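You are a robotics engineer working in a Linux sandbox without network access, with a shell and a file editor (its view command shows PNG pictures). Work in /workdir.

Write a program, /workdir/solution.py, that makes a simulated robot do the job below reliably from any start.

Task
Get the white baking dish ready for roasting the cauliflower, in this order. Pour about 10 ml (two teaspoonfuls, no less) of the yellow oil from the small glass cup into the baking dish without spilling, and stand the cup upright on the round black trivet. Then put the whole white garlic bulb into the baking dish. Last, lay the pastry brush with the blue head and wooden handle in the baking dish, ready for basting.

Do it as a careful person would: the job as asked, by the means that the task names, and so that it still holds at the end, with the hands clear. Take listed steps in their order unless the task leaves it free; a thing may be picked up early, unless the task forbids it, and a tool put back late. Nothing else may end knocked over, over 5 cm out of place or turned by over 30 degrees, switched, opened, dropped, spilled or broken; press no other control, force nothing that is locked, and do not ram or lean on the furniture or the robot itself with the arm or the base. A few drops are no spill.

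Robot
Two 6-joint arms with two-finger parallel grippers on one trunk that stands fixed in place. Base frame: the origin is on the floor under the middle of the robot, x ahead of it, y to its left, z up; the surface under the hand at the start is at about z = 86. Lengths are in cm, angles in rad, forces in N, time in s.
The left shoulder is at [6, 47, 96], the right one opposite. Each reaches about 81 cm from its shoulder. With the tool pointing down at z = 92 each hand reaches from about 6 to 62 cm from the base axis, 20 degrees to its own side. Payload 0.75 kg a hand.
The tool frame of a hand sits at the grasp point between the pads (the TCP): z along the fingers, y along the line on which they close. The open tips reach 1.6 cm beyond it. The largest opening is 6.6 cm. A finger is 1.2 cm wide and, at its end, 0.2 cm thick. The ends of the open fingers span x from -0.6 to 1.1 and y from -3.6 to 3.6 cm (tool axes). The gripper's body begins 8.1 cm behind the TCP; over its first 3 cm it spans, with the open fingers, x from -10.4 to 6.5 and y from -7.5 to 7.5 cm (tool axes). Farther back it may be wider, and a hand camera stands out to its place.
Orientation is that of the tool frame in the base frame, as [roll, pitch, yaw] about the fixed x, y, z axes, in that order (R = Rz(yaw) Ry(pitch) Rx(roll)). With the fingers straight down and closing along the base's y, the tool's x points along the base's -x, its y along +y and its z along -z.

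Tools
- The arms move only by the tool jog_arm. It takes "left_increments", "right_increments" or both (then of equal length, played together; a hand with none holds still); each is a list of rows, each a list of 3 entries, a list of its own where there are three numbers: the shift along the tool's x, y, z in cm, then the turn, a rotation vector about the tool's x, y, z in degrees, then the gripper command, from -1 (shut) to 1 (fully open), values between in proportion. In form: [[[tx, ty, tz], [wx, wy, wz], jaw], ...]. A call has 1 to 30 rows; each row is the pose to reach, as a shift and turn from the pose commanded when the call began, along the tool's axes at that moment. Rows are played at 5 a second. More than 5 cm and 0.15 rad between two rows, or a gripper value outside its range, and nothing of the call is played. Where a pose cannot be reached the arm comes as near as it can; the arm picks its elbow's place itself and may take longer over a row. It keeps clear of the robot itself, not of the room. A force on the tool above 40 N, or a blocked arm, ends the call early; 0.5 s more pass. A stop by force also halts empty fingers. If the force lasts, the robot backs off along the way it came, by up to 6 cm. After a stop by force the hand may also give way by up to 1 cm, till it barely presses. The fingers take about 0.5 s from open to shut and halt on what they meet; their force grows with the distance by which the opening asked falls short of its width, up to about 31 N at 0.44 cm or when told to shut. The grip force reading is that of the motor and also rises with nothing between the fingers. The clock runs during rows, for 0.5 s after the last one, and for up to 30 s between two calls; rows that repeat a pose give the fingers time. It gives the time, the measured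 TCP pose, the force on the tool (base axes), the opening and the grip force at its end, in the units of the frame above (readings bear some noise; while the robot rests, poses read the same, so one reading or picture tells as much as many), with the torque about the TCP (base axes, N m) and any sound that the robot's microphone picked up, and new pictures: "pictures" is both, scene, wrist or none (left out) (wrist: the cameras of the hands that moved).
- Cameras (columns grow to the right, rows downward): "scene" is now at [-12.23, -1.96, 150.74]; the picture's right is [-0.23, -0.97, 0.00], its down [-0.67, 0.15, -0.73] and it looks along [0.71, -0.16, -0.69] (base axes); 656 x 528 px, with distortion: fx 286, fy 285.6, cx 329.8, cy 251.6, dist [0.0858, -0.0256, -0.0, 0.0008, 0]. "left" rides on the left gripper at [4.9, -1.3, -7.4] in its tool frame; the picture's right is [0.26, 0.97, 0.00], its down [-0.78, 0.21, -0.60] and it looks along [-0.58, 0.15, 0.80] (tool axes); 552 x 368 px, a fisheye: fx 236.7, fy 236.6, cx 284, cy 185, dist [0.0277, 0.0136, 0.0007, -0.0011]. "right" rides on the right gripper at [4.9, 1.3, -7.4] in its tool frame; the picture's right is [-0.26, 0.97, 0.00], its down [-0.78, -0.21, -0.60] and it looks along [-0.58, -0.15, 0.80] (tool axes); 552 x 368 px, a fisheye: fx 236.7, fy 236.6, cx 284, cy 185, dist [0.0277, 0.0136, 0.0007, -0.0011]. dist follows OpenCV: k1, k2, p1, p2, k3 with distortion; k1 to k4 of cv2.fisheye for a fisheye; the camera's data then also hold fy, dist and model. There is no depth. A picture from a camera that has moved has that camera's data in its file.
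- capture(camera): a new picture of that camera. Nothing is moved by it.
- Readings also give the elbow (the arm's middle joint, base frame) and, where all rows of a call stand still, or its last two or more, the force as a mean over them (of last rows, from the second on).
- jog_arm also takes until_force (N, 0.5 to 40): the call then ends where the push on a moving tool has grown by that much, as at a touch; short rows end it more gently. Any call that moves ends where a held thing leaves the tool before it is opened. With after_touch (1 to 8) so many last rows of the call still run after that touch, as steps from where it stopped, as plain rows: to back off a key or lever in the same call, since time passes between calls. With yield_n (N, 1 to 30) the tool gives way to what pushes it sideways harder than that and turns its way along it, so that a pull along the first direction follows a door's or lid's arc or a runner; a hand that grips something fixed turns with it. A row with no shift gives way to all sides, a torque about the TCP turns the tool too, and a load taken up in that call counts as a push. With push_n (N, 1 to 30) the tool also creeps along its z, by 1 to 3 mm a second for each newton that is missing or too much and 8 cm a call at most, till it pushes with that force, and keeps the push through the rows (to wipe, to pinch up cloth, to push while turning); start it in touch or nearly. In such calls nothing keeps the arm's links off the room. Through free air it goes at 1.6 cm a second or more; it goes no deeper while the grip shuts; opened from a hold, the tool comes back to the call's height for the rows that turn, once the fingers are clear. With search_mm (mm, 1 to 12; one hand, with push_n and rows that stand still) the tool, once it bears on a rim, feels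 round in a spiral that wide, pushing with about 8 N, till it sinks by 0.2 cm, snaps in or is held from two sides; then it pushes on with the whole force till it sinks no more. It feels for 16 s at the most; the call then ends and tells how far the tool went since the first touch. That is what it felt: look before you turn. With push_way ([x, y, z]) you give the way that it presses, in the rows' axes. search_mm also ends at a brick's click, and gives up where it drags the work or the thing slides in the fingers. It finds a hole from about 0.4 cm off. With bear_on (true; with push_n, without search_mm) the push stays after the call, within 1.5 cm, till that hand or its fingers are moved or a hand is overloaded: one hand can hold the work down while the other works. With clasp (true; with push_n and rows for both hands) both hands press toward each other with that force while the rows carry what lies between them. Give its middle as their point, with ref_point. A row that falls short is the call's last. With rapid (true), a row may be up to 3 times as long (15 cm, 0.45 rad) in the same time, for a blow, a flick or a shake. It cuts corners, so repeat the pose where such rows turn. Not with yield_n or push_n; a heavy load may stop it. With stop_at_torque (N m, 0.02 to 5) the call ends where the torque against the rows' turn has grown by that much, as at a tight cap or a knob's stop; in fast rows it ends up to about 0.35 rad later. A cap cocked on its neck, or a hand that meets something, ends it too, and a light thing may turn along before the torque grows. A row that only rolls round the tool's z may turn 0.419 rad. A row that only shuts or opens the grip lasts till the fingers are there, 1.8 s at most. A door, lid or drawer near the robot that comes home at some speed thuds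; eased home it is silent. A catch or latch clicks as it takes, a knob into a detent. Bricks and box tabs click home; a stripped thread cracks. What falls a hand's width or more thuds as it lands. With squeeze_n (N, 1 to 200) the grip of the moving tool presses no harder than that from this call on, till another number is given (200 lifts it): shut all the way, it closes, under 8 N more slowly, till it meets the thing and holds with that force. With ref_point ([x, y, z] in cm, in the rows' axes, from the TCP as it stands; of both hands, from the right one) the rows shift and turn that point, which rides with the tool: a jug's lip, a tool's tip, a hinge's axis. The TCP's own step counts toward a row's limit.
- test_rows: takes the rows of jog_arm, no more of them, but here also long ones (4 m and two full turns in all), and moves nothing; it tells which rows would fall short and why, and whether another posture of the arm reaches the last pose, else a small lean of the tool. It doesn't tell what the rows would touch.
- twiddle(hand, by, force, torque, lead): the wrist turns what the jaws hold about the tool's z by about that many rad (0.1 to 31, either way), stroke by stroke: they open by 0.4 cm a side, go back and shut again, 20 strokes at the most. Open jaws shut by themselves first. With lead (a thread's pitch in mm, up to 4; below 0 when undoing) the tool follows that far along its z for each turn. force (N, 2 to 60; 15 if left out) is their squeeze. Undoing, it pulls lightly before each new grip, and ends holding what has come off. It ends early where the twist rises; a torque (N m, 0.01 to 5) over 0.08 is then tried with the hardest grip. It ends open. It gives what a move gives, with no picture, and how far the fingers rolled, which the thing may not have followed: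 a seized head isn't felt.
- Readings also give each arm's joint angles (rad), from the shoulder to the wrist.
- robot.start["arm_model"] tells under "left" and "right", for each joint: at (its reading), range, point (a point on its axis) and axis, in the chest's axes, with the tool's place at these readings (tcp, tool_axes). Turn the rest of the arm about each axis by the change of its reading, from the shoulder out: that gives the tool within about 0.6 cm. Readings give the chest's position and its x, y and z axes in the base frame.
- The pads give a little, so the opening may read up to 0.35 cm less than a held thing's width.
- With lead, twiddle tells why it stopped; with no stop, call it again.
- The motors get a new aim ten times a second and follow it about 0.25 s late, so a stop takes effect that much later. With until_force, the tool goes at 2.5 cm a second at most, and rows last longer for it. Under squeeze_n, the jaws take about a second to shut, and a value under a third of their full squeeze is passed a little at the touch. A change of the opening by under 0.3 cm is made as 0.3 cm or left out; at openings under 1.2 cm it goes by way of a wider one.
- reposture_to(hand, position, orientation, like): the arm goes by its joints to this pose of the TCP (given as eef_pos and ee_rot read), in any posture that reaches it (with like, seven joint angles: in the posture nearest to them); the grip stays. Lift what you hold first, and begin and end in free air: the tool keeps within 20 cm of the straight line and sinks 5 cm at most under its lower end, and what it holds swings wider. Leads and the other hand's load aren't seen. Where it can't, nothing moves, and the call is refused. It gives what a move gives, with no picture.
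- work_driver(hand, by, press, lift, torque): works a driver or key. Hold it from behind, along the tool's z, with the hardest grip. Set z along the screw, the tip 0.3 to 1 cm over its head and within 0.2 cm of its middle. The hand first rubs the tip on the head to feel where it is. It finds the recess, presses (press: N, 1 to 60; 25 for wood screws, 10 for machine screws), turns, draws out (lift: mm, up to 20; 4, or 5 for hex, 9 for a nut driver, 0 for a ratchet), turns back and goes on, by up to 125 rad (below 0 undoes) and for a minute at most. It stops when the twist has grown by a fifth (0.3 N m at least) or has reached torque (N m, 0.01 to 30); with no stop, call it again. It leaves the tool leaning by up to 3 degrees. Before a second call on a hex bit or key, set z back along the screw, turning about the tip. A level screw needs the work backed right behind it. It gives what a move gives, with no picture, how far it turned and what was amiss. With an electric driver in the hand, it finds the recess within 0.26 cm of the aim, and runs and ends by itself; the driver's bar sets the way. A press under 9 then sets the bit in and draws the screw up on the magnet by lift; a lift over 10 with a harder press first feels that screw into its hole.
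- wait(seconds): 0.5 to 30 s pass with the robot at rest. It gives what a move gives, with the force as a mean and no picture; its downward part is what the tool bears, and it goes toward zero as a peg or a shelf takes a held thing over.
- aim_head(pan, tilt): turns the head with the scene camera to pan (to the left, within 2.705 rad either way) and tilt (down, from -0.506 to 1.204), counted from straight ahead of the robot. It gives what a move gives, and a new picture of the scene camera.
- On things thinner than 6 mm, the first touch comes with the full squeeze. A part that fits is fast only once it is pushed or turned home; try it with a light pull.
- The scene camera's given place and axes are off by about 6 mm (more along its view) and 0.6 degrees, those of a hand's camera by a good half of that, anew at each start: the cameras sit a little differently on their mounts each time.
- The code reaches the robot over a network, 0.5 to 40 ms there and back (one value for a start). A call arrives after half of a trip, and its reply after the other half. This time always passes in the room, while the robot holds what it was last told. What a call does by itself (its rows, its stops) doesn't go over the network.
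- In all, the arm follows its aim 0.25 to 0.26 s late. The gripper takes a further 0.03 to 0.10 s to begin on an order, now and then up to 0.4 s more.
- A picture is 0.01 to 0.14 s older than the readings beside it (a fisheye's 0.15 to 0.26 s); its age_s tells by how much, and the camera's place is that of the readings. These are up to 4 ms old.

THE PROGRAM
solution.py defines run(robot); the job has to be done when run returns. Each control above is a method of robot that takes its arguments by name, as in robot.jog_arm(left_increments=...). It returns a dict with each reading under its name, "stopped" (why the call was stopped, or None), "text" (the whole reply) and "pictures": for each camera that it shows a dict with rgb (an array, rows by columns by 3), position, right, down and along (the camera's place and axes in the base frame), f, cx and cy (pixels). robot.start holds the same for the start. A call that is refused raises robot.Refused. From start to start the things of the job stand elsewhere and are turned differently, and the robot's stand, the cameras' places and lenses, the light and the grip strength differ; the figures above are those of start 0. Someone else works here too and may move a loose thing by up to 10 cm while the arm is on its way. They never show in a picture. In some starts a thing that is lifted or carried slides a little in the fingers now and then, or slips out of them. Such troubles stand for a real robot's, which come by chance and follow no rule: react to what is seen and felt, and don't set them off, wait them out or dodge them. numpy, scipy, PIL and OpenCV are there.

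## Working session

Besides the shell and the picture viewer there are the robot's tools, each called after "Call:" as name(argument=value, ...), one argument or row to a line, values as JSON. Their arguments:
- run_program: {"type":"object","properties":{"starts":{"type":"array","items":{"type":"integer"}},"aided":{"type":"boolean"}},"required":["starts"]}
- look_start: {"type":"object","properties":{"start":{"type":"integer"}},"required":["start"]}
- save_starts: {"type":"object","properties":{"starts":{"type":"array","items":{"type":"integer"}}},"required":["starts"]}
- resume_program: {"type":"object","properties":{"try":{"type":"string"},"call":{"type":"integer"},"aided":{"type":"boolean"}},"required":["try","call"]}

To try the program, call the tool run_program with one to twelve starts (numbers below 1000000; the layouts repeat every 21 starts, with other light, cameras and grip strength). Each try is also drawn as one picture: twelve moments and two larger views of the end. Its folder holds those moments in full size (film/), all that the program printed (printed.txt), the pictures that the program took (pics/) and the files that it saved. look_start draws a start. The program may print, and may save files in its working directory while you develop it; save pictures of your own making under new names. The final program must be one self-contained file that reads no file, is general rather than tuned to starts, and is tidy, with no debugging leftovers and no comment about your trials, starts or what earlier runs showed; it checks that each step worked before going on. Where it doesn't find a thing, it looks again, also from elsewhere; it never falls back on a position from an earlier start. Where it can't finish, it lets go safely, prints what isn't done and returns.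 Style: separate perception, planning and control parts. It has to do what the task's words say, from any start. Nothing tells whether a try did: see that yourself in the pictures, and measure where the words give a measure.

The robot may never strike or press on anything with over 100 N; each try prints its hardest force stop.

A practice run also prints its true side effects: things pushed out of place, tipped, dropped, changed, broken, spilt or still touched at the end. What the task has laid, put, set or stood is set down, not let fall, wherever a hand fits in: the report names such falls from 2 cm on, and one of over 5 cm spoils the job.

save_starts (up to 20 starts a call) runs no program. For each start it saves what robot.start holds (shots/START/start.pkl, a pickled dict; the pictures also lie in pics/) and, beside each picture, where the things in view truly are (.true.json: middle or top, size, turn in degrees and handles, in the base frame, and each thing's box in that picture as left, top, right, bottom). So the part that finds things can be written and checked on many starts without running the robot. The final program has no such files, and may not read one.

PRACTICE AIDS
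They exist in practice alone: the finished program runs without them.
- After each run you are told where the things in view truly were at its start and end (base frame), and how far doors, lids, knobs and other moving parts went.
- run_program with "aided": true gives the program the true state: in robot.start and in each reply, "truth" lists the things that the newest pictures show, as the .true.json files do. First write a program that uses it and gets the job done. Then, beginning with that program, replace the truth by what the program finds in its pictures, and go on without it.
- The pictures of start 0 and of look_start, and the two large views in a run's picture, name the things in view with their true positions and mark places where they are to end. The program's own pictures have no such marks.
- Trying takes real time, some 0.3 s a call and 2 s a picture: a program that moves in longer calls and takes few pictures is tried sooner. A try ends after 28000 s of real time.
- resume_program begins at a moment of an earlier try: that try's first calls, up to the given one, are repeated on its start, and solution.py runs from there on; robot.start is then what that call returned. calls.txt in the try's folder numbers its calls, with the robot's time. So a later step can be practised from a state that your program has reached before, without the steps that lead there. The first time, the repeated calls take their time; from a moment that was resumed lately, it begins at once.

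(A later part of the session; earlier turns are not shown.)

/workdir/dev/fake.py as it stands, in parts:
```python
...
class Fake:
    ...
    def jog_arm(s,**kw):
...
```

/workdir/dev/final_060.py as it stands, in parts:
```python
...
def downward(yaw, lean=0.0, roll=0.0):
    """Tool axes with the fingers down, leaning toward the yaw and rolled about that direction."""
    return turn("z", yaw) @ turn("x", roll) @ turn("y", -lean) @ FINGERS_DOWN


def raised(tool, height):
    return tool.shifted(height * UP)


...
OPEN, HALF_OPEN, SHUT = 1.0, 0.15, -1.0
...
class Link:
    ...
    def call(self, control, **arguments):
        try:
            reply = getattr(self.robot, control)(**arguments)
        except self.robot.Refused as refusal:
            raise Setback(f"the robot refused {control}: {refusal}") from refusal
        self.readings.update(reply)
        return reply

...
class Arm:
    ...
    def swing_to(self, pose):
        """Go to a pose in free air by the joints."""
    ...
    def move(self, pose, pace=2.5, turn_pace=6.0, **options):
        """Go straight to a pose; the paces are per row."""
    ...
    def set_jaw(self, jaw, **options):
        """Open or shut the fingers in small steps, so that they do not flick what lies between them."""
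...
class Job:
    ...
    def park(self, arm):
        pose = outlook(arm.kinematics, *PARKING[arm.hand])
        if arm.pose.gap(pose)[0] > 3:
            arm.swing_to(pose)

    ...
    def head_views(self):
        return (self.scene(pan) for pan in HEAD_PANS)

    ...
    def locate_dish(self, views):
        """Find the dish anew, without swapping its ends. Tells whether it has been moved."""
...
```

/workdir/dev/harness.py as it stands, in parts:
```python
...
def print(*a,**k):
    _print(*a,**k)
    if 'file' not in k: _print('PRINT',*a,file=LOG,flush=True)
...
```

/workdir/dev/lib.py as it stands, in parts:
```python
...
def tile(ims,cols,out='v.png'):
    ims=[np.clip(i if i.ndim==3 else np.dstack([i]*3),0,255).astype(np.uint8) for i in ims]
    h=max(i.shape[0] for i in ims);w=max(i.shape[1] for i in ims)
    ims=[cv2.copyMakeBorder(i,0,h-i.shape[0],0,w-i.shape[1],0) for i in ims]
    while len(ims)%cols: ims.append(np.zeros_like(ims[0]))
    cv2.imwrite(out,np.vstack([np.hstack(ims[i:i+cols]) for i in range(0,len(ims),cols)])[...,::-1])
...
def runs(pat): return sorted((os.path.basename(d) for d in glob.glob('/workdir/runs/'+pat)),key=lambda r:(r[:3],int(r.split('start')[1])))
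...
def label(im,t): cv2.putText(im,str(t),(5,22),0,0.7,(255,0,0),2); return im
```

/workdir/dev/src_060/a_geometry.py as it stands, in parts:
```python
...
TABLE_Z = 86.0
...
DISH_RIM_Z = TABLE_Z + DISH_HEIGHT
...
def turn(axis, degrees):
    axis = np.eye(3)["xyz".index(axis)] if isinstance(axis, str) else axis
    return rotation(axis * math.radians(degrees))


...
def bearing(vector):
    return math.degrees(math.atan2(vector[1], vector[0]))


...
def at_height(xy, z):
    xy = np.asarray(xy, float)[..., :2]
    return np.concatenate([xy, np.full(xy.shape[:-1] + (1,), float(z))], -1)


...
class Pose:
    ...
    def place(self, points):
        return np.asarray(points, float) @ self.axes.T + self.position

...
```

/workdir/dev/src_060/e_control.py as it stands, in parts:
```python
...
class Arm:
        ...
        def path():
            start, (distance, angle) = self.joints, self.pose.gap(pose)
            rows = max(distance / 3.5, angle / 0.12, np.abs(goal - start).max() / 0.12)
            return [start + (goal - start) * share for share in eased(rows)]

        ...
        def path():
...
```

View /workdir/dev/v.png

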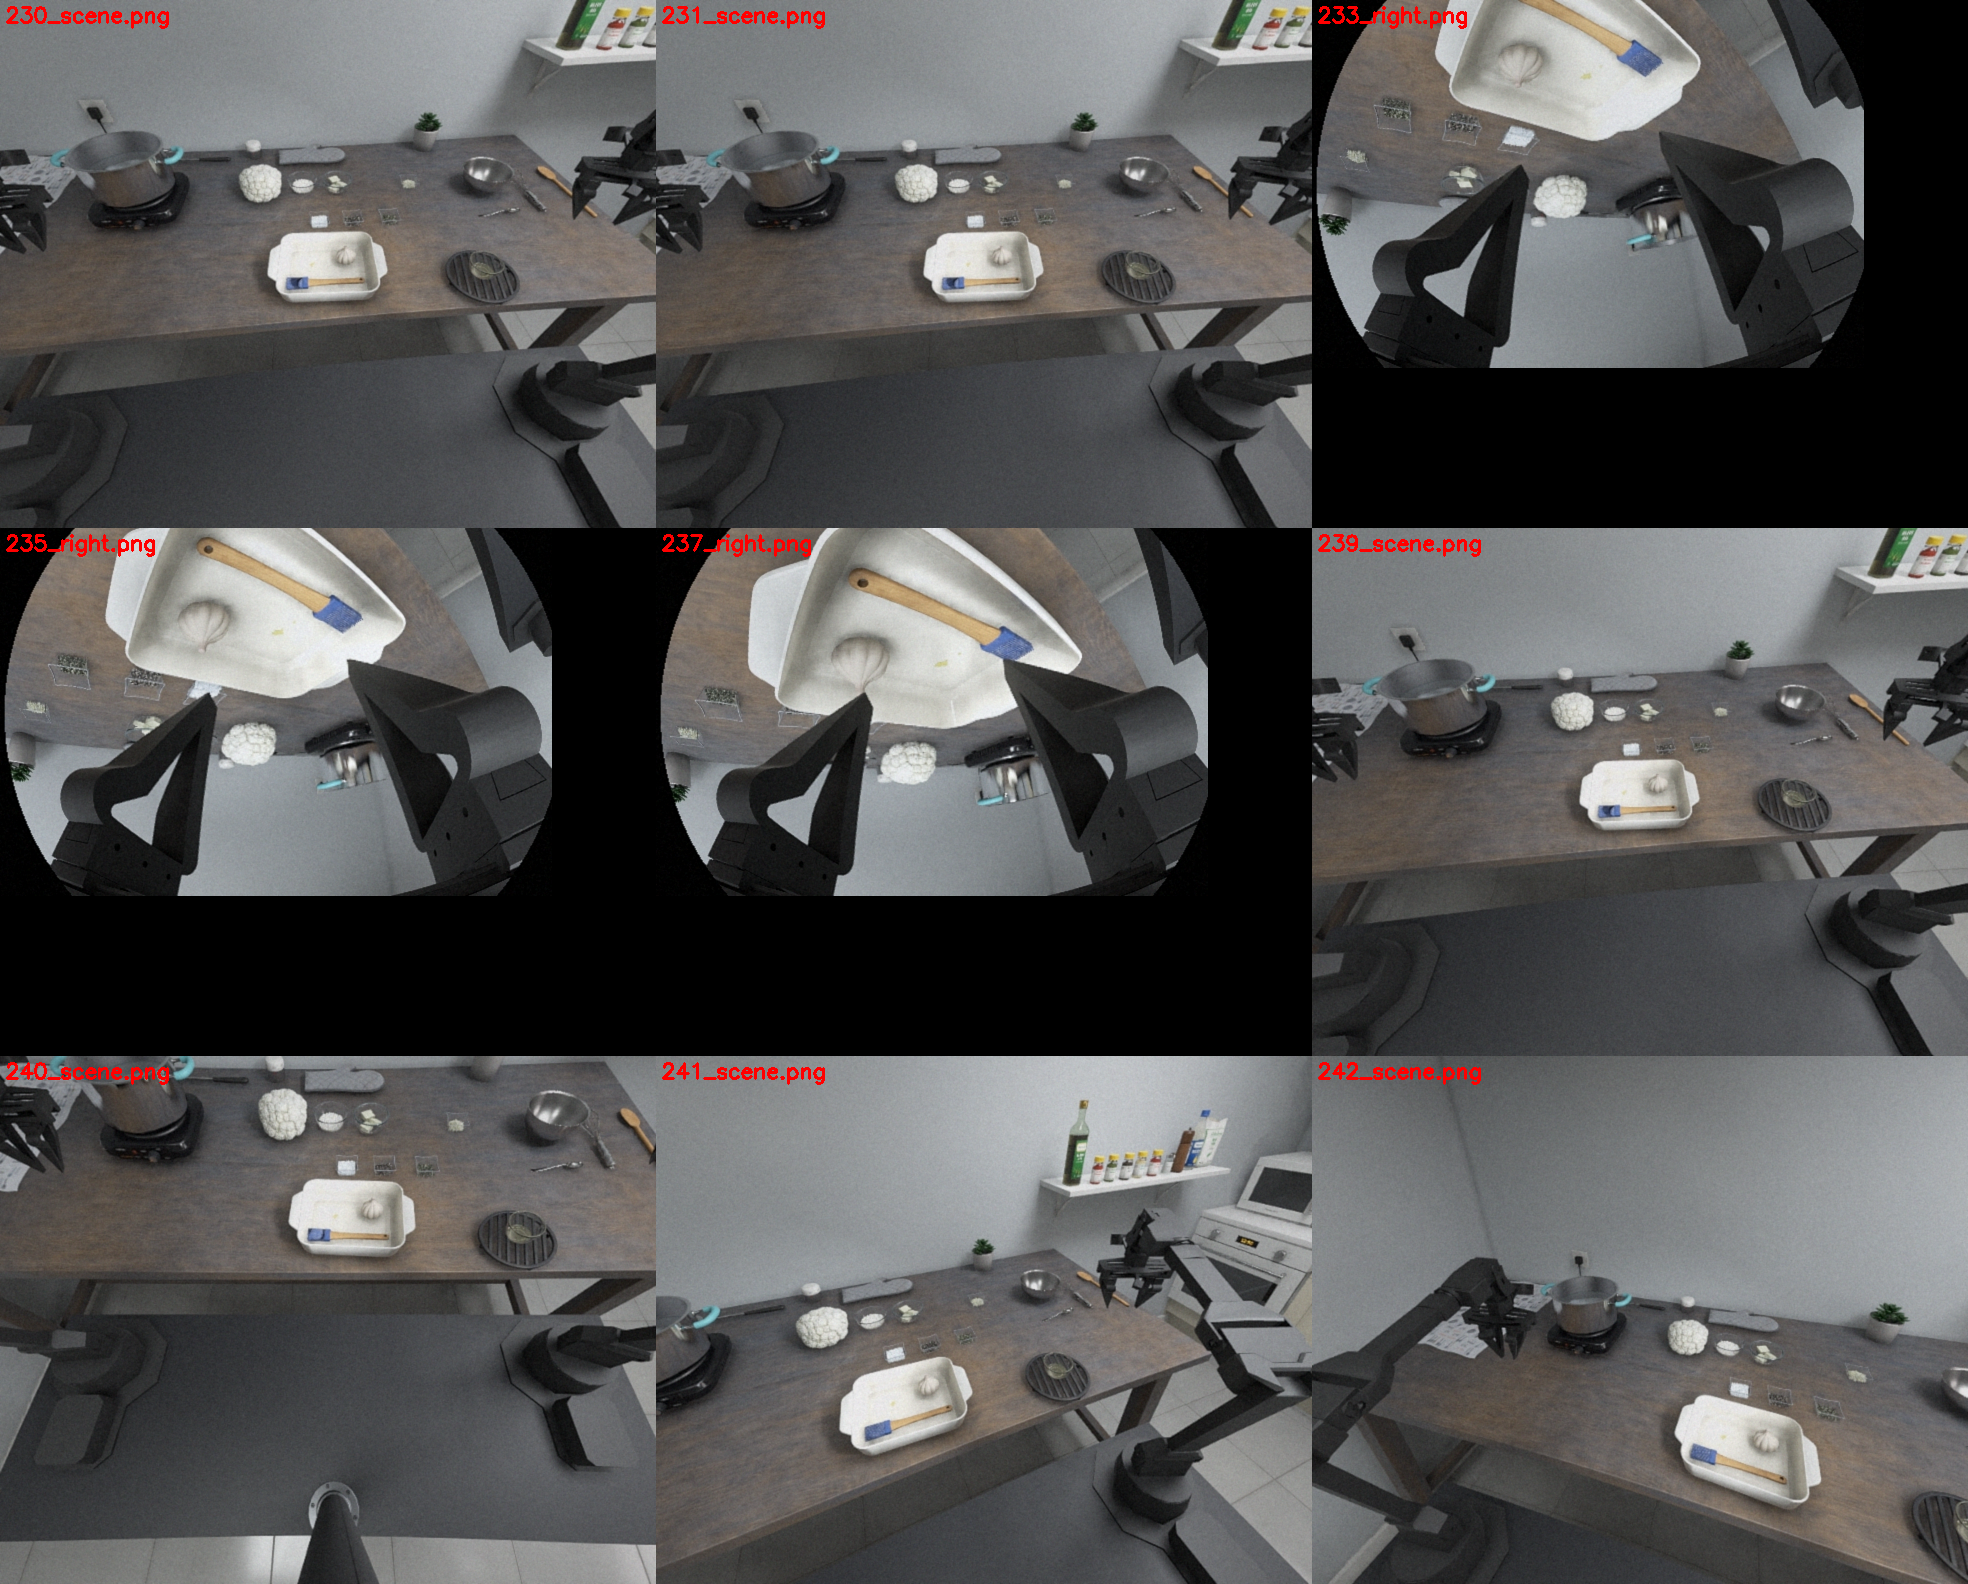

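```bash
cd /workdir/dev; cat > vanish.py <<'E'
from lib import *
import re
def area(f):
    im=cv2.imread(f).astype(float)
    b,g,r=im[...,0],im[...,1],im[...,2]
    # yellow relative to the white of the dish
    sub=(slice(200,380),slice(170,440))
    b,g,r=b[sub],g[sub],r[sub]
    br=(r+g+b)/3
    w=br>np.percentile(br,93)
    kb,kg,kr=[np.median(c[w]) for c in (b,g,r)]
    b,g,r=b/kb,g/kg,r/kr
    y=cv2.GaussianBlur((g-b)/(g+b+1e-3),(0,0),0.7); o=cv2.GaussianBlur((r-g)/(r+g+1e-3),(0,0),0.7)
    m=(y>0.075)&(o<0.035)&(g>0.6)
    n,l,st,_=cv2.connectedComponentsWithStats(m.astype(np.uint8))
    return int(m.sum())
for pat in sys.argv[1:]:
  for r in runs(pat):
    d=f'/workdir/runs/{r}/pics/'
    if not os.path.isdir(d): continue
    nums=[(int(f[:3]),f[4:-4]) for f in sorted(os.listdir(d)) if f.endswith('png')]
    S=set(nums)
    L=[n for n,c in nums if c=='left' and (n+1,'scene') in S and (n+2,'right') in S and n>10]
    if not L: continue
    sc=[n for n,c in nums if c=='scene' and n>L[-1]+2]
    txt=open(f'/workdir/runs/{r}/printed.txt').read()
    m=re.search(r'about ([\d.]+)',txt)
    print(r[:3],r[9:],m and m.group(1),' '.join(str(area(d+f'{n:03d}_scene.png')) for n in sc[1:]))
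E
python vanish.py '060_*' '054_*' '053_*'
```

```text
060 630001 13.1 700 702 689 694 694 706 717 693 695 694 693 119 24 563 566
060 630002 10.9 588 588 583 585 585 609 605 585 585 585 586 115 90 376 376
060 630003 11.5 705 705 705 705 707 738 740 196 196 196 196 21 76 81 81
060 630004 11.1 546 544 545 547 546 29 170 387 383 385 384 383 383 380 386 280 279
060 630005 11.0 323 316 342 343 341 340 298 269 268 267 268 51 44 141 141
060 630006 11.0 473 472 477 481 477 13 47 477 481 478 476 475 479 474 476 333 331
060 630007 12.0 91 94 350 319 370 54 146 344 463 439 335 488 463 116 116
060 630008 11.5 557 558 553 556 552 6 71 552 552 553 551 549 547 504 503
060 630009 11.8 504 489 497 493 494 64 129 453 457 453 455 435 408 363 364
060 630010 12.0 651 654 648 648 648 29 29 656 653 652 652 662 648 661 615 542 544
060 630011 12.4 715 713 711 712 712 308 73 501 498 500 500 500 488 363 367
060 630012 11.7 413 411 412 411 410 437 441 304 305 304 300 301 302 64 18 0 0
054 520014 11.4 274 278 280 277 279 294 296 216 215 215 216 214 215 0 0 0 0 0 0 115 132 0 0 0 0 0 0 0 133 141 0 0 0 0 0 0 0 112 139 0 0 0
054 520015 12.1 687 687 688 687 687 713 722 688 687 686 688 206 185 432 431
054 520016 11.0 409 410 415 413 413 430 433 336 337 338 338 90 335 98 100 226 226
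054 520017 12.4 455 454 473 474 473 9 70 473 474 475 473 511 512 472 471
054 520018 11.4 659 659 655 656 655 703 692 568 569 567 567 141 260 382 381
054 520019 11.0 555 558 552 555 555 578 586 551 551 551 550 26 104 475 482
054 520020 11.3 428 426 439 439 439 428 429 208 209 208 209 85 162 24 24
054 520021 11.1 481 484 476 476 477 105 142 473 477 474 477 469 438 325 323
054 520022 11.0 433 433 435 434 435 10 89 437 440 439 439 436 379 358 356
054 520023 11.9 0 0 0 0 0 147 218 767 765 768 767 771 712 645 648
054 520024 12.8 524 525 515 514 516 528 535 484 486 489 484 78 33 400 399
054 520025 12.0 607 605 604 603 603 622 636 527 529 525 525 31 77 367 368
053 520002 11.3 592 591 597 601 598 26 123 567 564 566 568 564 548 495 494
053 520003 12.3 821 821 823 823 823 840 853 822 822 827 823 824 828 828 825 1060 1059 782 780 821 823 823 304 94 633 631
053 520004 11.9 684 684 684 683 684 725 725 368 370 368 370 368 368 52 48 217 217
053 520005 11.4 368 369 366 368 367 383 391 290 293 292 290 39 290 41 93 193 193
053 520006 12.4 577 577 572 575 569 570 44 189 387 388 389 387 391 381 126 126
053 520007 11.0 573 575 582 581 580 586 546 475 473 472 471 54 134 250 246
053 520008 11.6 566 563 565 566 563 47 38 505 507 509 509 504 500 343 343
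053 520009 12.5 427 422 422 422 425 32 109 425 427 425 422 416 406 345 347
053 520010 11.4 383 374 381 382 381 0 38 373 373 372 372 367 371 313 321
053 520011 12.0 612 611 599 601 604 67 136 567 565 565 567 564 553 471 471
053 520012 11.2 457 454 453 454 453 34 17 456 457 455 457 458 456 456 423 383 378
053 520013 11.4 0 0 0 0 0 174 72 0 0 0 0 233 252 292 289
numpy/_core/fromnumeric.py:3860: RuntimeWarning: Mean of empty slice.
  return _methods._mean(a, axis=axis, dtype=dtype,
numpy/_core/_methods.py:144: RuntimeWarning: invalid value encountered in scalar divide
  ret = ret.dtype.type(ret / rcount)
```

```bash
cd /workdir/dev; python - <<'E'
from lib import *
d='/workdir/runs/061_start630012/pics/'
a=cv2.imread(d+'237_right.png')[...,::-1][70:200,200:370]
e='/workdir/runs/060_start630012/pics/'
b=cv2.imread(e+'131_left.png')[...,::-1][40:170,190:360]
c=cv2.imread(e+'140_right.png')[...,::-1][0:260,100:440]
g=cv2.imread(e+'133_right.png')[...,::-1][0:260,100:440]
tile([cv2.resize(x,(680,520),interpolation=cv2.INTER_CUBIC) for x in (b,g,c,a)],2)
E
```

```text
(no output)
```

View /workdir/dev/v.png

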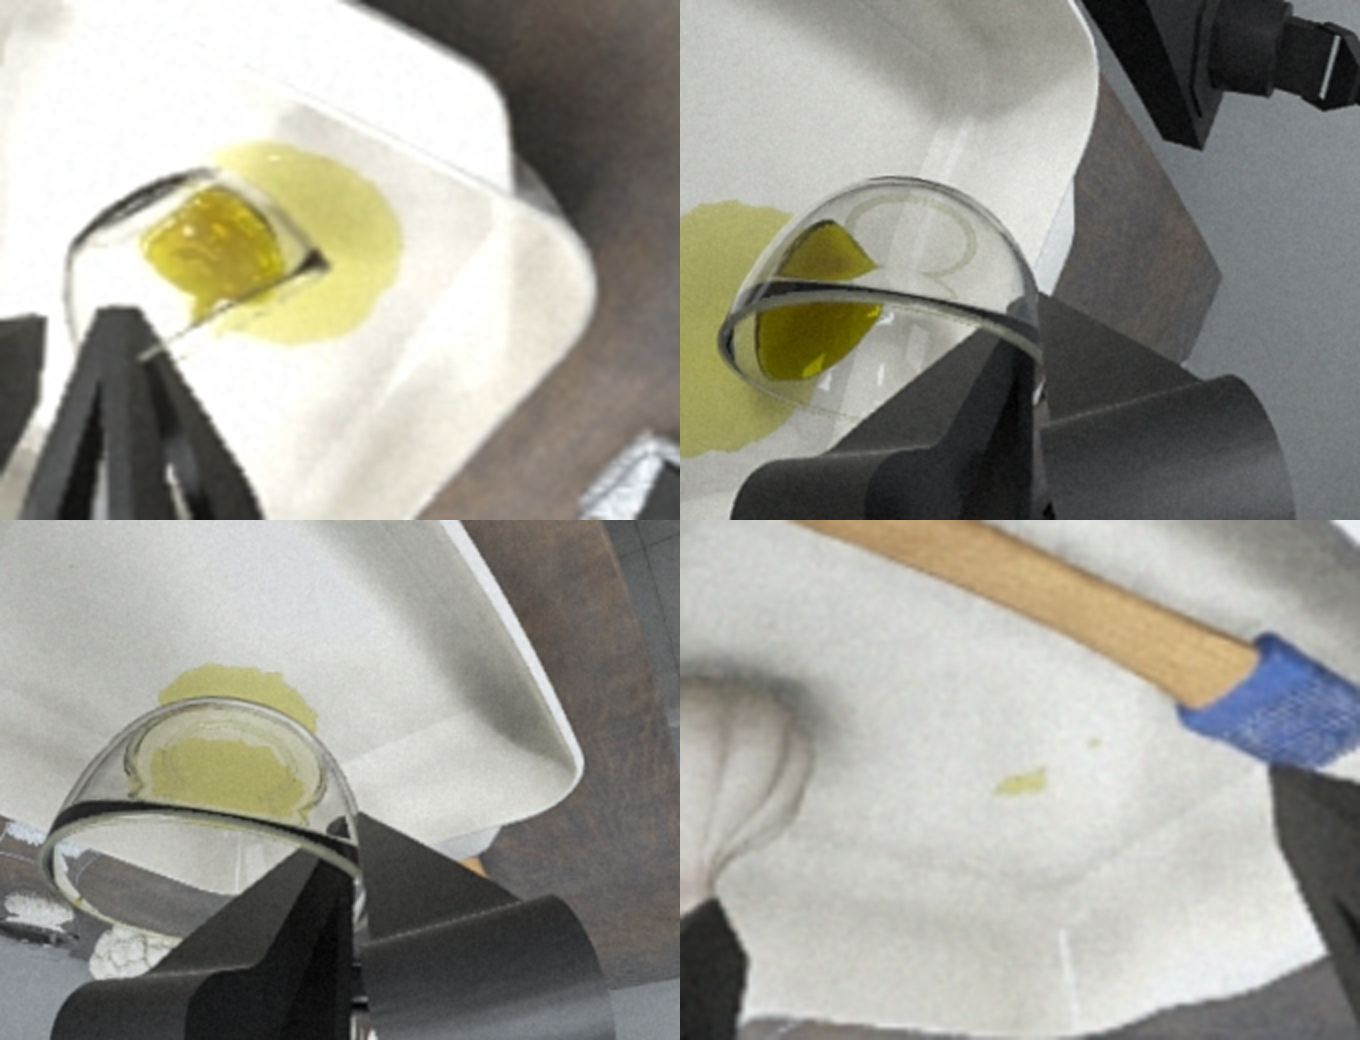

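```bash
cd /workdir/dev; sed -n 138,178p ../runs/060_start630003/calls.txt | tr '\n' ';'; ls ../runs/060_start630003/pics | grep png | tail -22 | tr '\n' ' '; sed -n 84,220p src/e_control.py
```

```text
138 205.7 s capture;139 207.7 s jog_arm;140 207.7 s capture;141 209.7 s jog_arm;142 211.0 s jog_arm;143 212.3 s jog_arm;144 212.3 s capture;145 214.7 s jog_arm;146 217.2 s jog_arm;147 219.9 s jog_arm;148 224.3 s jog_arm;149 224.3 s capture;150 227.2 s jog_arm;151 227.2 s capture;152 229.5 s jog_arm;153 231.0 s jog_arm;154 233.9 s jog_arm;155 238.4 s jog_arm;156 238.4 s capture;157 238.7 s capture;158 238.8 s capture;159 239.1 s capture;160 242.4 s jog_arm;161 244.3 s jog_arm;162 244.3 s capture;163 246.8 s jog_arm;164 246.8 s capture;165 249.3 s jog_arm;166 251.9 s jog_arm;167 254.6 s jog_arm;168 254.6 s capture;169 260.1 s jog_arm;170 260.1 s capture;171 262.9 s jog_arm;172 262.9 s capture;173 265.2 s jog_arm;174 266.7 s jog_arm;175 269.6 s jog_arm;176 274.0 s jog_arm;177 274.0 s capture;178 274.2 s capture;138_scene.png 140_scene.png 147_scene.png 149_right.png 151_scene.png 152_scene.png 154_right.png 156_right.png 160_right.png 166_scene.png 168_scene.png 173_scene.png 174_scene.png 175_scene.png 176_scene.png 179_left.png 181_left.png 186_left.png 188_scene.png 190_scene.png 195_scene.png 196_scene.png     def _commands(self, path):
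        here, commands = self.joints, []
        for joints in path:
            turning = np.abs(joints - here) > 0.003
            self.sense = np.where(turning, np.sign(joints - here), self.sense)
            here = np.where(turning, joints, here)
            lag = self._usual_lag(joints, self.sense) + self.learned_lag[self.sense.astype(int), range(6)]
            commands.append(joints - self.link.calibration.joint_offsets(self.hand) - lag)
        return commands

    def _learn(self):
        """Remember how far the joints have come to rest from their commands."""
        lag = self.link.joint_readings(self.hand) - self.command
        surprise = np.clip(lag - self._usual_lag(self.joints, self.sense), -0.03, 0.03)
        cells = self.sense.astype(int), range(6)
        self.learned_lag[cells] += 0.6 * (surprise - self.learned_lag[cells])

    def _play(self, rows, jaws, **options):
        """Play joint commands as the rows of one call. Gives why the robot stopped early, or None."""
        origin = self.kinematics.forward(self.command).inverse()
        steps = [origin @ self.kinematics.forward(row) for row in rows]
        increments = [[step.position.tolist(), np.degrees(rotation_vector(step.axes)).tolist(), float(jaw)]
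                      for step, jaw in zip(steps, jaws)]
        reply = self.link.call("jog_arm", **{self.hand + "_increments": increments}, pictures="none", **options)
        self.command = self.link.joint_readings(self.hand) if reply["stopped"] else rows[-1]
        return reply["stopped"]

    def follow(self, path, hold=2):
        """Go through true joint angles, and stay at the last for so many rows. Gives why it stopped early, or None."""
        rows = [self.command]
        for command in self._commands(path):
            last = rows[-1]
            distance, angle = self.kinematics.forward(last).gap(self.kinematics.forward(command))
            count = math.ceil(max(distance / 4.6, angle / 0.135, 1e-6))
            rows += [last + (command - last) * (k + 1) / count for k in range(count)]
        rows = rows[1:] + rows[-1:] * hold
        for first in range(0, len(rows), 30):
            stopped = self._play(rows[first:first + 30], [self.jaw] * 30)
            if stopped:
                return stopped
        self._learn()
        return None

    def _insist(self, plan_path, **options):
        """Follow a path. The joints' friction alone can pass for a force, so go on after stops that gained ground."""
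        remaining, stalls = math.inf, 0
        while stalls < 3:
            path = plan_path()
            stopped = self.follow(path, **options)
            if self.hold and self.opening < self.hold.least_opening:
                self.hold = None
                raise Setback(f"the {self.hand} hand lost what it held")
            before, remaining = remaining, self.pose.gap(self.kinematics.forward(path[-1]))[0]
            if not stopped or remaining < 0.5:
                return
            stalls += remaining > before - 0.3
        raise Setback(f"the {self.hand} arm was stopped: {stopped}")

    def swing_to(self, pose):
        """Go to a pose in free air by the joints."""
        goal = self.kinematics.posture(pose)
        if goal is None:
            raise Setback(f"the {self.hand} arm cannot reach {np.round(pose.position)}")

        def path():
            start, (distance, angle) = self.joints, self.pose.gap(pose)
            rows = max(distance / 3.5, angle / 0.12, np.abs(goal - start).max() / 0.12)
            return [start + (goal - start) * share for share in eased(rows)]

        self._insist(path)

    def move(self, pose, pace=2.5, turn_pace=6.0, **options):
        """Go straight to a pose; the paces are per row."""
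        def path():
            start, joints = self.pose, [self.joints]
            distance, angle = start.gap(pose)
            for share in eased(max(distance / pace, math.degrees(angle) / turn_pace)):
                joints.append(self.kinematics.inverse(start.toward(pose, share), joints[-1]))
                if joints[-1] is None:
                    raise Setback(f"the {self.hand} arm cannot reach {np.round(pose.position)}")
            return joints[1:]

        self._insist(path, **options)

    def rise(self, height):
        self.move(way_up(self.kinematics, self.joints, height), pace=1.2)

    def lift_level(self, z):
        """Take the tool straight up to that height, and turn what it holds upright on the way."""
        upright = levelled(self.pose, self.hold.held)
        self.move(raised(upright, z - upright.position[2]), pace=1.2, turn_pace=4.0)

    def settle(self, pose, tolerance, tries=2, **options):
        """Go straight to a pose, then work off what is left of the way; a stretched arm overshoots such small steps."""
        self.move(pose, **options)
        for _ in range(tries):
            if self.pose.gap(pose)[0] > max(tolerance, 0.7 if self.joints[2] < STRETCHED else 0.0):
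                self.move(pose)

    def set_jaw(self, jaw, **options):
        """Open or shut the fingers in small steps, so that they do not flick what lies between them."""
        self.jaw = jaw
        for _ in range(4):  # a stop by force halts the fingers too
            now = 2 * self.opening / WIDEST - 1
            steps = int(np.clip(abs(jaw - now) / 0.1, 1, 6))
            jaws = [*np.linspace(now, jaw, steps + 1)[1:].clip(SHUT, OPEN), jaw, jaw]
            if not self._play([self.command] * len(jaws), jaws, **options):
                return
        raise Setback(f"the {self.hand} hand's fingers were stopped")

    def take(self, tool, thing, openings, squeeze):
        """Go the last bit to the tool's pose and grip the thing there; the fingers have to stop within the openings."""
        self.settle(tool, 0.3, tries=1, pace=0.7)
        self.set_jaw(SHUT, squeeze_n=squeeze)
        if self.link.readings[self.hand + "_grip_force"] < FIRM_GRIP:
            self.set_jaw(SHUT)
        if not openings[0] < self.opening < openings[1] or self.pose.gap(tool)[0] > 1.2:
            raise Setback(f"the {self.hand} hand missed its grip")
        self.hold = Hold(self.pose.inverse() @ thing, self.joints, openings[0])

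    def release(self, jaw):
        self.hold = None
        self.set_jaw(jaw)
```

```bash
cd /workdir/dev; cat > /workdir/solution.py <<'E'
import numpy as np, cv2
from scipy.spatial.transform import Rotation as R
K=[0]
def snap(robot,tag):
    r=robot.capture(camera='scene')
    cv2.imwrite(f's{K[0]:02d}_{tag}.png',np.asarray(r['pictures']['scene']['rgb'])[...,::-1]); K[0]+=1
    print(tag,r['time_s'],r['right_eef_pos'],r['right_gripper_width'])
    return r
def go(robot,r,d,jaw,n=3,**k):
    t=R.from_euler('xyz',r['right_ee_rot']).inv().apply(d)
    rows=[[(t*(i+1)/n).tolist(),[0,0,0],jaw] for i in range(n)]
    return robot.jog_arm(right_increments=rows+rows[-1:]*2,pictures='none',**k)
def run(robot):
    r=snap(robot,'hover')
    for i in range(5):
        go(robot,r,[0,0,-0.4],-1); r=snap(robot,'down')
    go(robot,r,[0,0,0],1,6); r=snap(robot,'open')
    robot.wait(seconds=5); r=snap(robot,'wait')
    go(robot,r,[0,0,0],-1,6); r=snap(robot,'shut')
    for d in (1,1,2,6):
        go(robot,r,[0,0,d],-1); r=snap(robot,'up')
    go(robot,r,[0,-18,0],-1,10); r=snap(robot,'away')
    robot.wait(seconds=10); r=snap(robot,'wait')
E
```

```text
(no output)
```

Call:
resume_program(
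  try="060_start630003",
  call=151,
)

```text
start 630003: the program crashed; ended at 227 s after 1 calls; force stops 0; side effects: garlic bulb is still touched; garlic bulb does not stay where it was left; picture: runs/062_start630003/film.png
truly, at the start (base frame, cm): glass oil cup middle [73.1, -24.3, 88.2], turned -148.0 degrees; baking dish middle [37.9, -0.7, 88.7], turned -86.0 degrees; trivet middle [54.7, -42.9, 86.9], turned -177.0 degrees; garlic bulb middle [38.2, -35.4, 88.6], turned 175.0 degrees; pastry brush middle [46.8, 27.6, 86.6], turned -155.0 degrees; hot plate dial middle [59.4, 50.5, 89.2], turned to -0.0 degrees (shut 0.0, open -240.0); seasoning dish middle [58.2, -26.9, 87.2], turned -91.0 degrees; pepper dish middle [58.8, -14.8, 87.2], turned -90.0 degrees; salt dish middle [59.0, -4.0, 87.2], turned -91.0 degrees
truly, at the end (base frame, cm): glass oil cup middle [54.9, -42.8, 90.0], turned -147.0 degrees; baking dish middle [37.9, -0.7, 88.7], turned -86.0 degrees; trivet middle [54.7, -42.9, 86.9], turned -177.0 degrees; garlic bulb middle [41.4, -6.3, 90.6], turned -157.0 degrees; pastry brush middle [46.8, 27.6, 86.6], turned -155.0 degrees; salt dish middle [59.0, -4.0, 87.2], turned -91.0 degrees; pepper dish middle [58.8, -14.8, 87.2], turned -90.0 degrees; seasoning dish middle [58.2, -26.9, 87.2], turned -91.0 degrees; hot plate dial middle [59.4, 50.5, 89.2], turned to -0.0 degrees (shut 0.0, open -240.0); butter bowl middle [78.0, -11.9, 88.1], turned -90.0 degrees; butter pat middle [78.2, -13.5, 87.6]; parmesan bowl middle [79.0, 0.6, 88.2], turned -90.0 degrees; butter pat middle [80.4, -11.1, 88.2]; cauliflower middle [77.6, 15.4, 91.2], turned -90.0 degrees; steel pot middle [73.5, 53.5, 99.9], turned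 -90.0 degrees
truly, parts that move: hot plate dial turns from 0 (shut) to -240 (open) degrees: -0 at the start, -0 to -0 on the way, -0 at the end
Traceback (most recent call last):
  File "solution.py", line 14, in run
    r=snap(robot,'hover')
  File "solution.py", line 7, in snap
    print(tag,r['time_s'],r['right_eef_pos'],r['right_gripper_width'])
              ~^^^^^^^^^^
KeyError: 'time_s'
```

```bash
cd /workdir/dev; cp /workdir/solution.py x_takeout.py; cp final_060.py ../solution.py; python - <<'E'
from lib import *
d='/workdir/runs/062_start630003/'
fs=sorted(glob.glob(d+'s[0-9]*.png'))
ims=[label(cv2.resize(cv2.imread(f)[220:340,220:400,::-1],None,fx=1.8,fy=1.8),os.path.basename(f)[:-4]) for f in fs]
tile(ims,5)
E
```

```text
(no output)
```

View /workdir/dev/v.png

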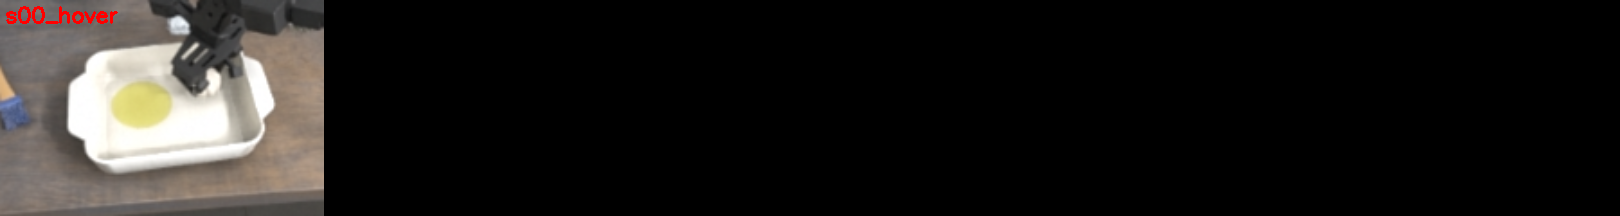

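```bash
cd /workdir/dev; sed -i "s/^    print(tag,r\['time_s'\]/    r=robot.wait(seconds=0.5)\n    print(tag,r['time_s']/" x_takeout.py; cp x_takeout.py ../solution.py
```

```text
(no output)
```

Call:
resume_program(
  try="060_start630003",
  call=151,
)

```text
start 630003: the program ran to its end; ended at 280 s after 44 calls; force stops 0; side effects: garlic bulb is still touched; picture: runs/063_start630003/film.png
truly, at the start (base frame, cm): glass oil cup middle [73.1, -24.3, 88.2], turned -148.0 degrees; baking dish middle [37.9, -0.7, 88.7], turned -86.0 degrees; trivet middle [54.7, -42.9, 86.9], turned -177.0 degrees; garlic bulb middle [38.2, -35.4, 88.6], turned 175.0 degrees; pastry brush middle [46.8, 27.6, 86.6], turned -155.0 degrees; hot plate dial middle [59.4, 50.5, 89.2], turned to -0.0 degrees (shut 0.0, open -240.0); seasoning dish middle [58.2, -26.9, 87.2], turned -91.0 degrees; pepper dish middle [58.8, -14.8, 87.2], turned -90.0 degrees; salt dish middle [59.0, -4.0, 87.2], turned -91.0 degrees
truly, at the end (base frame, cm): glass oil cup middle [54.9, -42.8, 90.0], turned -147.0 degrees; baking dish middle [37.9, -0.7, 88.7], turned -86.0 degrees; trivet middle [54.7, -42.9, 86.9], turned -177.0 degrees; garlic bulb middle [41.4, -24.3, 97.4], turned -157.0 degrees; pastry brush middle [46.8, 27.6, 86.6], turned -155.0 degrees; seasoning dish middle [58.2, -26.9, 87.2], turned -91.0 degrees; pepper dish middle [58.8, -14.8, 87.2], turned -90.0 degrees; salt dish middle [59.0, -4.0, 87.2], turned -91.0 degrees; hot plate dial middle [59.4, 50.5, 89.2], turned to -0.0 degrees (shut 0.0, open -240.0); butter pat middle [78.2, -13.5, 87.6]; butter bowl middle [78.0, -11.9, 88.1], turned -90.0 degrees; garlic dish middle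 [77.6, -38.7, 87.2], turned -93.0 degrees; butter pat middle [80.4, -11.1, 88.2]; steel pot middle [73.5, 53.5, 99.9], turned -90.0 degrees; teaspoon middle [57.5, -63.0, 86.7], turned -86.0 degrees
truly, parts that move: hot plate dial turns from 0 (shut) to -240 (open) degrees: -0 at the start, -0 to -0 on the way, -0 at the end
hover 228.3 [41.61, -6.48, 90.42] 5.66
down 230.8 [41.62, -6.48, 90.02] 5.66
down 233.4 [41.55, -6.55, 89.58] 5.66
down 235.9 [41.62, -6.46, 89.16] 5.66
down 238.5 [41.69, -6.39, 88.97] 5.66
down 241.0 [41.79, -6.29, 88.94] 5.66
open 244.4 [41.63, -6.46, 88.4] 6.6
wait 250.9 [41.63, -6.46, 88.4] 6.6
shut 254.3 [41.58, -6.44, 88.4] 5.57
up 256.8 [41.49, -6.63, 88.68] 5.57
up 259.4 [41.46, -6.67, 89.18] 5.57
up 261.9 [41.44, -6.76, 90.15] 5.57
up 264.5 [41.48, -6.8, 95.79] 5.57
away 268.4 [41.44, -24.62, 96.35] 5.57
wait 280.0 [41.39, -24.72, 96.46] 5.57
```

```bash
cd /workdir/dev; cp final_060.py ../solution.py; cat > tk.py <<'E'
from lib import *
d='/workdir/runs/'+sys.argv[1]+'/'
fs=sorted(glob.glob(d+'s[0-9]*.png'))
ims=[label(cv2.resize(cv2.imread(f)[220:340,220:400,::-1],None,fx=1.8,fy=1.8),os.path.basename(f)[:-4]) for f in fs]
tile(ims,5)
E
python tk.py 063_start630003
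```

```text
(no output)
```

View /workdir/dev/v.png

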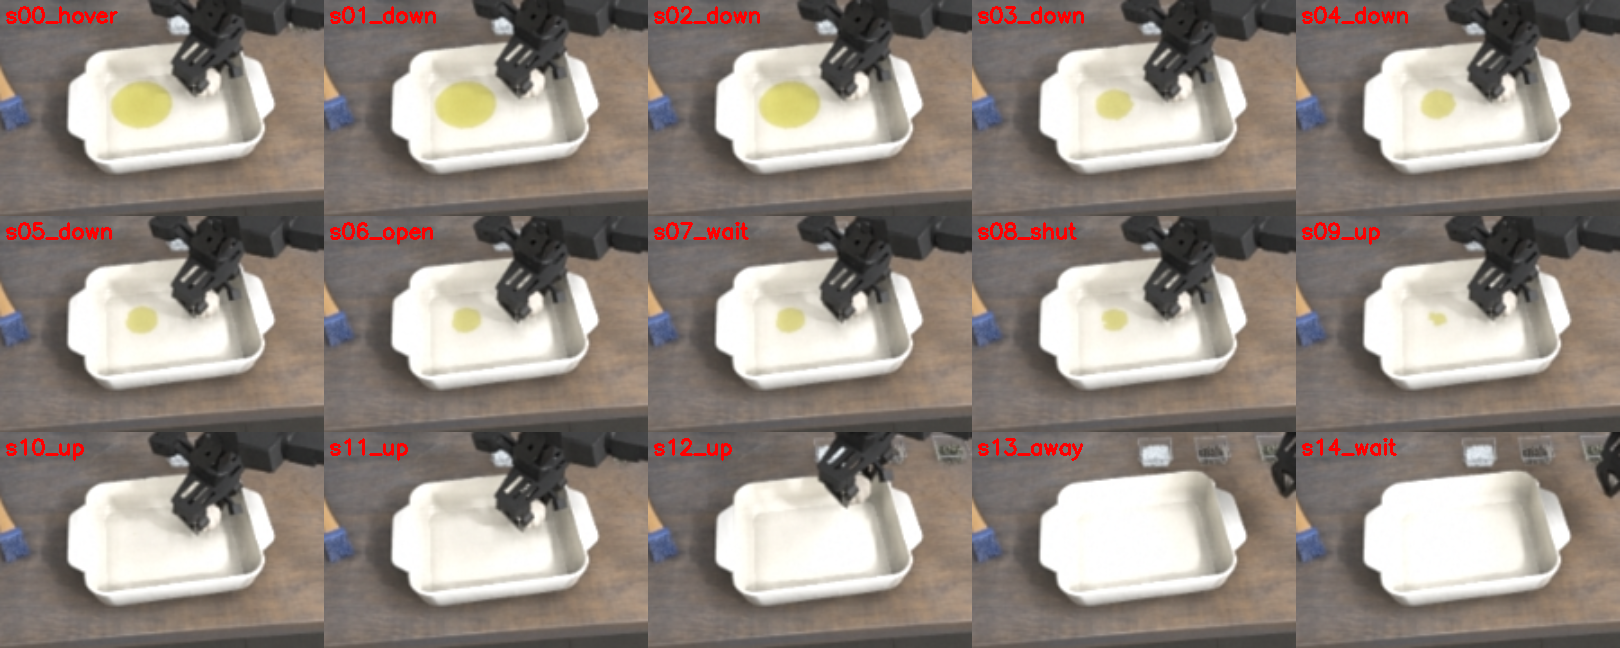

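```bash
cd /workdir/dev; sed -n 14,50p src/a_geometry.py; grep -n "def downward" -A8 src/a_geometry.py; cat > x_tilt.py <<'E'

K=[0]
def snap(job,tag,cams=('scene',)):
    for c in cams:
        r=job.link.call('capture',camera=c)
        cv2.imwrite(f"{'s' if c=='scene' else 'w'}{K[0]:02d}_{tag}.png",np.asarray(r['pictures'][c]['rgb'])[...,::-1])
    K[0]+=1
def run(robot):
    robot.start={**robot.wait(seconds=0.5),**robot.start}
    job=Job(robot); R,L=job.right,job.left; R.jaw=SHUT
    snap(job,'hover')
    p=R.pose
    for dz in (-1.3,-1.9,-1.0,-1.9,-1.0,-1.9,0): R.move(raised(p,dz),pace=0.5)
    snap(job,'dabbed')
    R.move(raised(p,10)); job.park(R); snap(job,'away')
    job.locate_dish(job.head_views()); d=job.dish
    if d.axes[1,0]<0: d=Pose(d.position,turn('z',180)@d.axes)
    wall=at_height(d.place([5,9.2,0]),DISH_RIM_Z-1.5)
    yaw=bearing(d.axes[:,0])+180
    tool=Pose(wall,downward(yaw,0))
    print(d.position,wall,yaw)
    L.swing_to(raised(tool,8)); L.move(tool,pace=1); L.set_jaw(SHUT,squeeze_n=200); print(L.opening)
    snap(job,'grip')
    pivot=at_height(d.place([0,-8,0]),TABLE_Z); ax=d.axes[:,0]
    from scipy.spatial.transform import Rotation
    for a in (5,10,15,20,25):
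        M=Rotation.from_rotvec(ax*math.radians(a)).as_matrix()
        L.move(Pose(pivot+M@(tool.position-pivot),M@tool.axes),pace=0.6,turn_pace=2); robot.wait(seconds=3)
        snap(job,f'tilt{a}',('scene','left'))
    L.move(tool,pace=0.6,turn_pace=2); L.set_jaw(OPEN); L.move(raised(tool,10)); job.park(L); snap(job,'end')
E
cat final_060.py x_tilt.py > ../solution.py
```

```text
from scipy.signal import fftconvolve
from scipy.spatial.transform import Rotation

TABLE_Z = 86.0
TABLE_X, TABLE_Y = (20.0, 92.0), (-75.0, 60.0)  # the part of the table that is searched

CUP_HEIGHT = 4.4
CUP_RADIUS = 4.0
CUP_RIM_RADIUS = 3.87
CUP_RIM_HEIGHT = 4.3
CUP_WALL_SLANT = 10.0
CUP_PROFILE = np.array([[0.0, 2.0], [0.5, 2.55], [1.0, 2.95], [2.0, 3.45], [3.0, 3.75], [4.4, 4.0]])  # height, radius
DISH_HALF_SIZE = np.array([13.1, 11.0])
DISH_HALF_SPAN = np.array([15.5, 11.0])  # with its handles
DISH_HANDLE_WIDTH = 8.6  # at its end
DISH_CORNER_RADIUS = 3.8
DISH_HEIGHT = 5.5
DISH_RIM_Z = TABLE_Z + DISH_HEIGHT
DISH_FLOOR_Z = TABLE_Z + 0.6
OIL_FILM = 0.218  # depth of the puddle that running oil makes on the dish's floor
TRIVET_RADIUS = 9.0
TRIVET_TOP_Z = TABLE_Z + 1.8
GARLIC_RADIUS = 2.8
GARLIC_HEIGHT = 5.1
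GARLIC_WAIST = 2.0  # height of its widest part
BRUSH_LENGTH = 20.6
BRUSH_HEAD_LENGTH = 6.0
BRUSH_WIDTH, BRUSH_THICKNESS = 3.6, 1.1
BRUSH_BALANCE = 1.0  # where it is best held, from its middle toward the head
FINGER_CORNERS = np.array([[0.8, 3.42, 1.6], [0.8, -3.42, 1.6]])  # of the open fingertips, in the tool frame


class Setback(Exception):
    """Something went wrong that another attempt may put right."""


# ======================================================================================
```

```bash
cd /workdir/dev; sed -i 's/d.place(\[5,9.2,0\])/d.place([4,10.5,0])/; s/d.place(\[0,-8,0\])/d.place([0,-9,0])/' x_tilt.py; cat final_060.py x_tilt.py > ../solution.py; grep -n "def downward" -A8 src/*.py
```

```text
src/d_planning.py:85:def downward(yaw, lean=0.0, roll=0.0):
src/d_planning.py-86-    """Tool axes with the fingers down, leaning toward the yaw and rolled about that direction."""
src/d_planning.py-87-    return turn("z", yaw) @ turn("x", roll) @ turn("y", -lean) @ FINGERS_DOWN
src/d_planning.py-88-
src/d_planning.py-89-
src/d_planning.py-90-def raised(tool, height):
src/d_planning.py-91-    return tool.shifted(height * UP)
src/d_planning.py-92-
src/d_planning.py-93-
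```

Call:
resume_program(
  try="060_start630003",
  call=151,
)

```text
start 630003: the program ran to its end; ended at 300 s after 44 calls; force stops 0; side effects: garlic bulb is still touched; picture: runs/064_start630003/film.png
truly, at the start (base frame, cm): glass oil cup middle [73.1, -24.3, 88.2], turned -148.0 degrees; baking dish middle [37.9, -0.7, 88.7], turned -86.0 degrees; trivet middle [54.7, -42.9, 86.9], turned -177.0 degrees; garlic bulb middle [38.2, -35.4, 88.6], turned 175.0 degrees; pastry brush middle [46.8, 27.6, 86.6], turned -155.0 degrees; hot plate dial middle [59.4, 50.5, 89.2], turned to -0.0 degrees (shut 0.0, open -240.0); seasoning dish middle [58.2, -26.9, 87.2], turned -91.0 degrees; pepper dish middle [58.8, -14.8, 87.2], turned -90.0 degrees; salt dish middle [59.0, -4.0, 87.2], turned -91.0 degrees
truly, at the end (base frame, cm): glass oil cup middle [54.9, -42.8, 90.0], turned -147.0 degrees; baking dish middle [38.2, -0.8, 88.7], turned -87.0 degrees; trivet middle [54.7, -42.9, 86.9], turned -177.0 degrees; garlic bulb middle [32.2, -56.4, 112.1], turned 132.0 degrees; pastry brush middle [46.8, 27.6, 86.6], turned -155.0 degrees; hot plate dial middle [59.4, 50.5, 89.2], turned to -0.0 degrees (shut 0.0, open -240.0); teaspoon middle [57.5, -63.0, 86.7], turned -86.0 degrees; steel pot middle [73.5, 53.5, 99.9], turned -90.0 degrees
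truly, parts that move: hot plate dial turns from 0 (shut) to -240 (open) degrees: -0 at the start, -0 to -0 on the way, -0 at the end
[37.5875  -1.50625 86.     ] [26.95429833  2.12486859 90.        ] 272.0
0.85
```

```bash
cd /workdir/dev; cp final_060.py ../solution.py; python - <<'E'
from lib import *
d='/workdir/runs/064_start630003/'
fs=sorted(glob.glob(d+'s[0-9]*.png'))
ims=[label(cv2.resize(cv2.imread(f)[220:340,220:400,::-1],None,fx=1.8,fy=1.8),os.path.basename(f)[:-4]) for f in fs]
ims+=[label(cv2.resize(cv2.imread(f)[...,::-1],(324,216),interpolation=cv2.INTER_AREA),os.path.basename(f)[:-4]) for f in sorted(glob.glob(d+'w[0-9]*.png'))]
tile(ims,5)
E
```

```text
(no output)
```

View /workdir/dev/v.png

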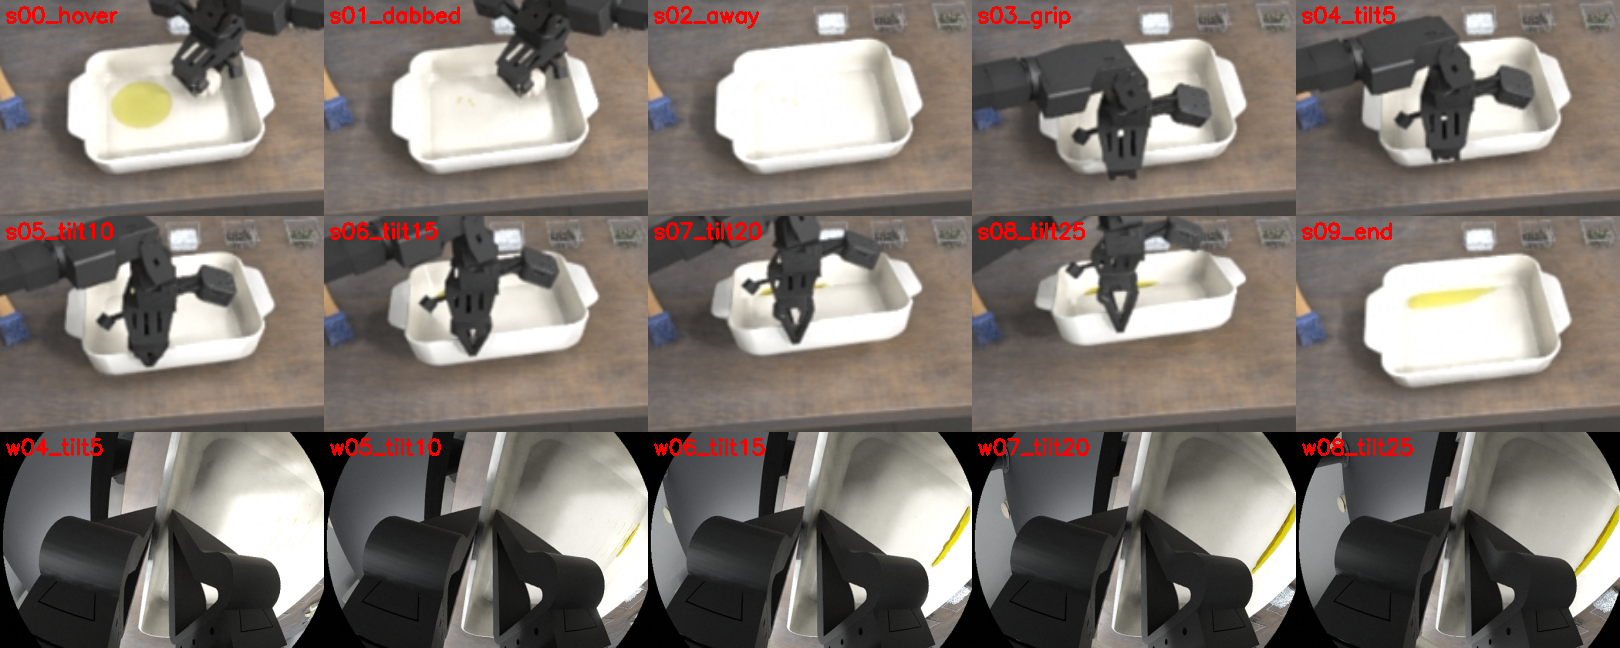

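```bash
cd /workdir/dev; sed 's/for dz in (-1.3,-1.9,-1.0,-1.9,-1.0,-1.9,0)/for dz in (0,)/' x_tilt.py > x_tilt0.py; cat final_060.py x_tilt0.py > ../solution.py
```

```text
(no output)
```

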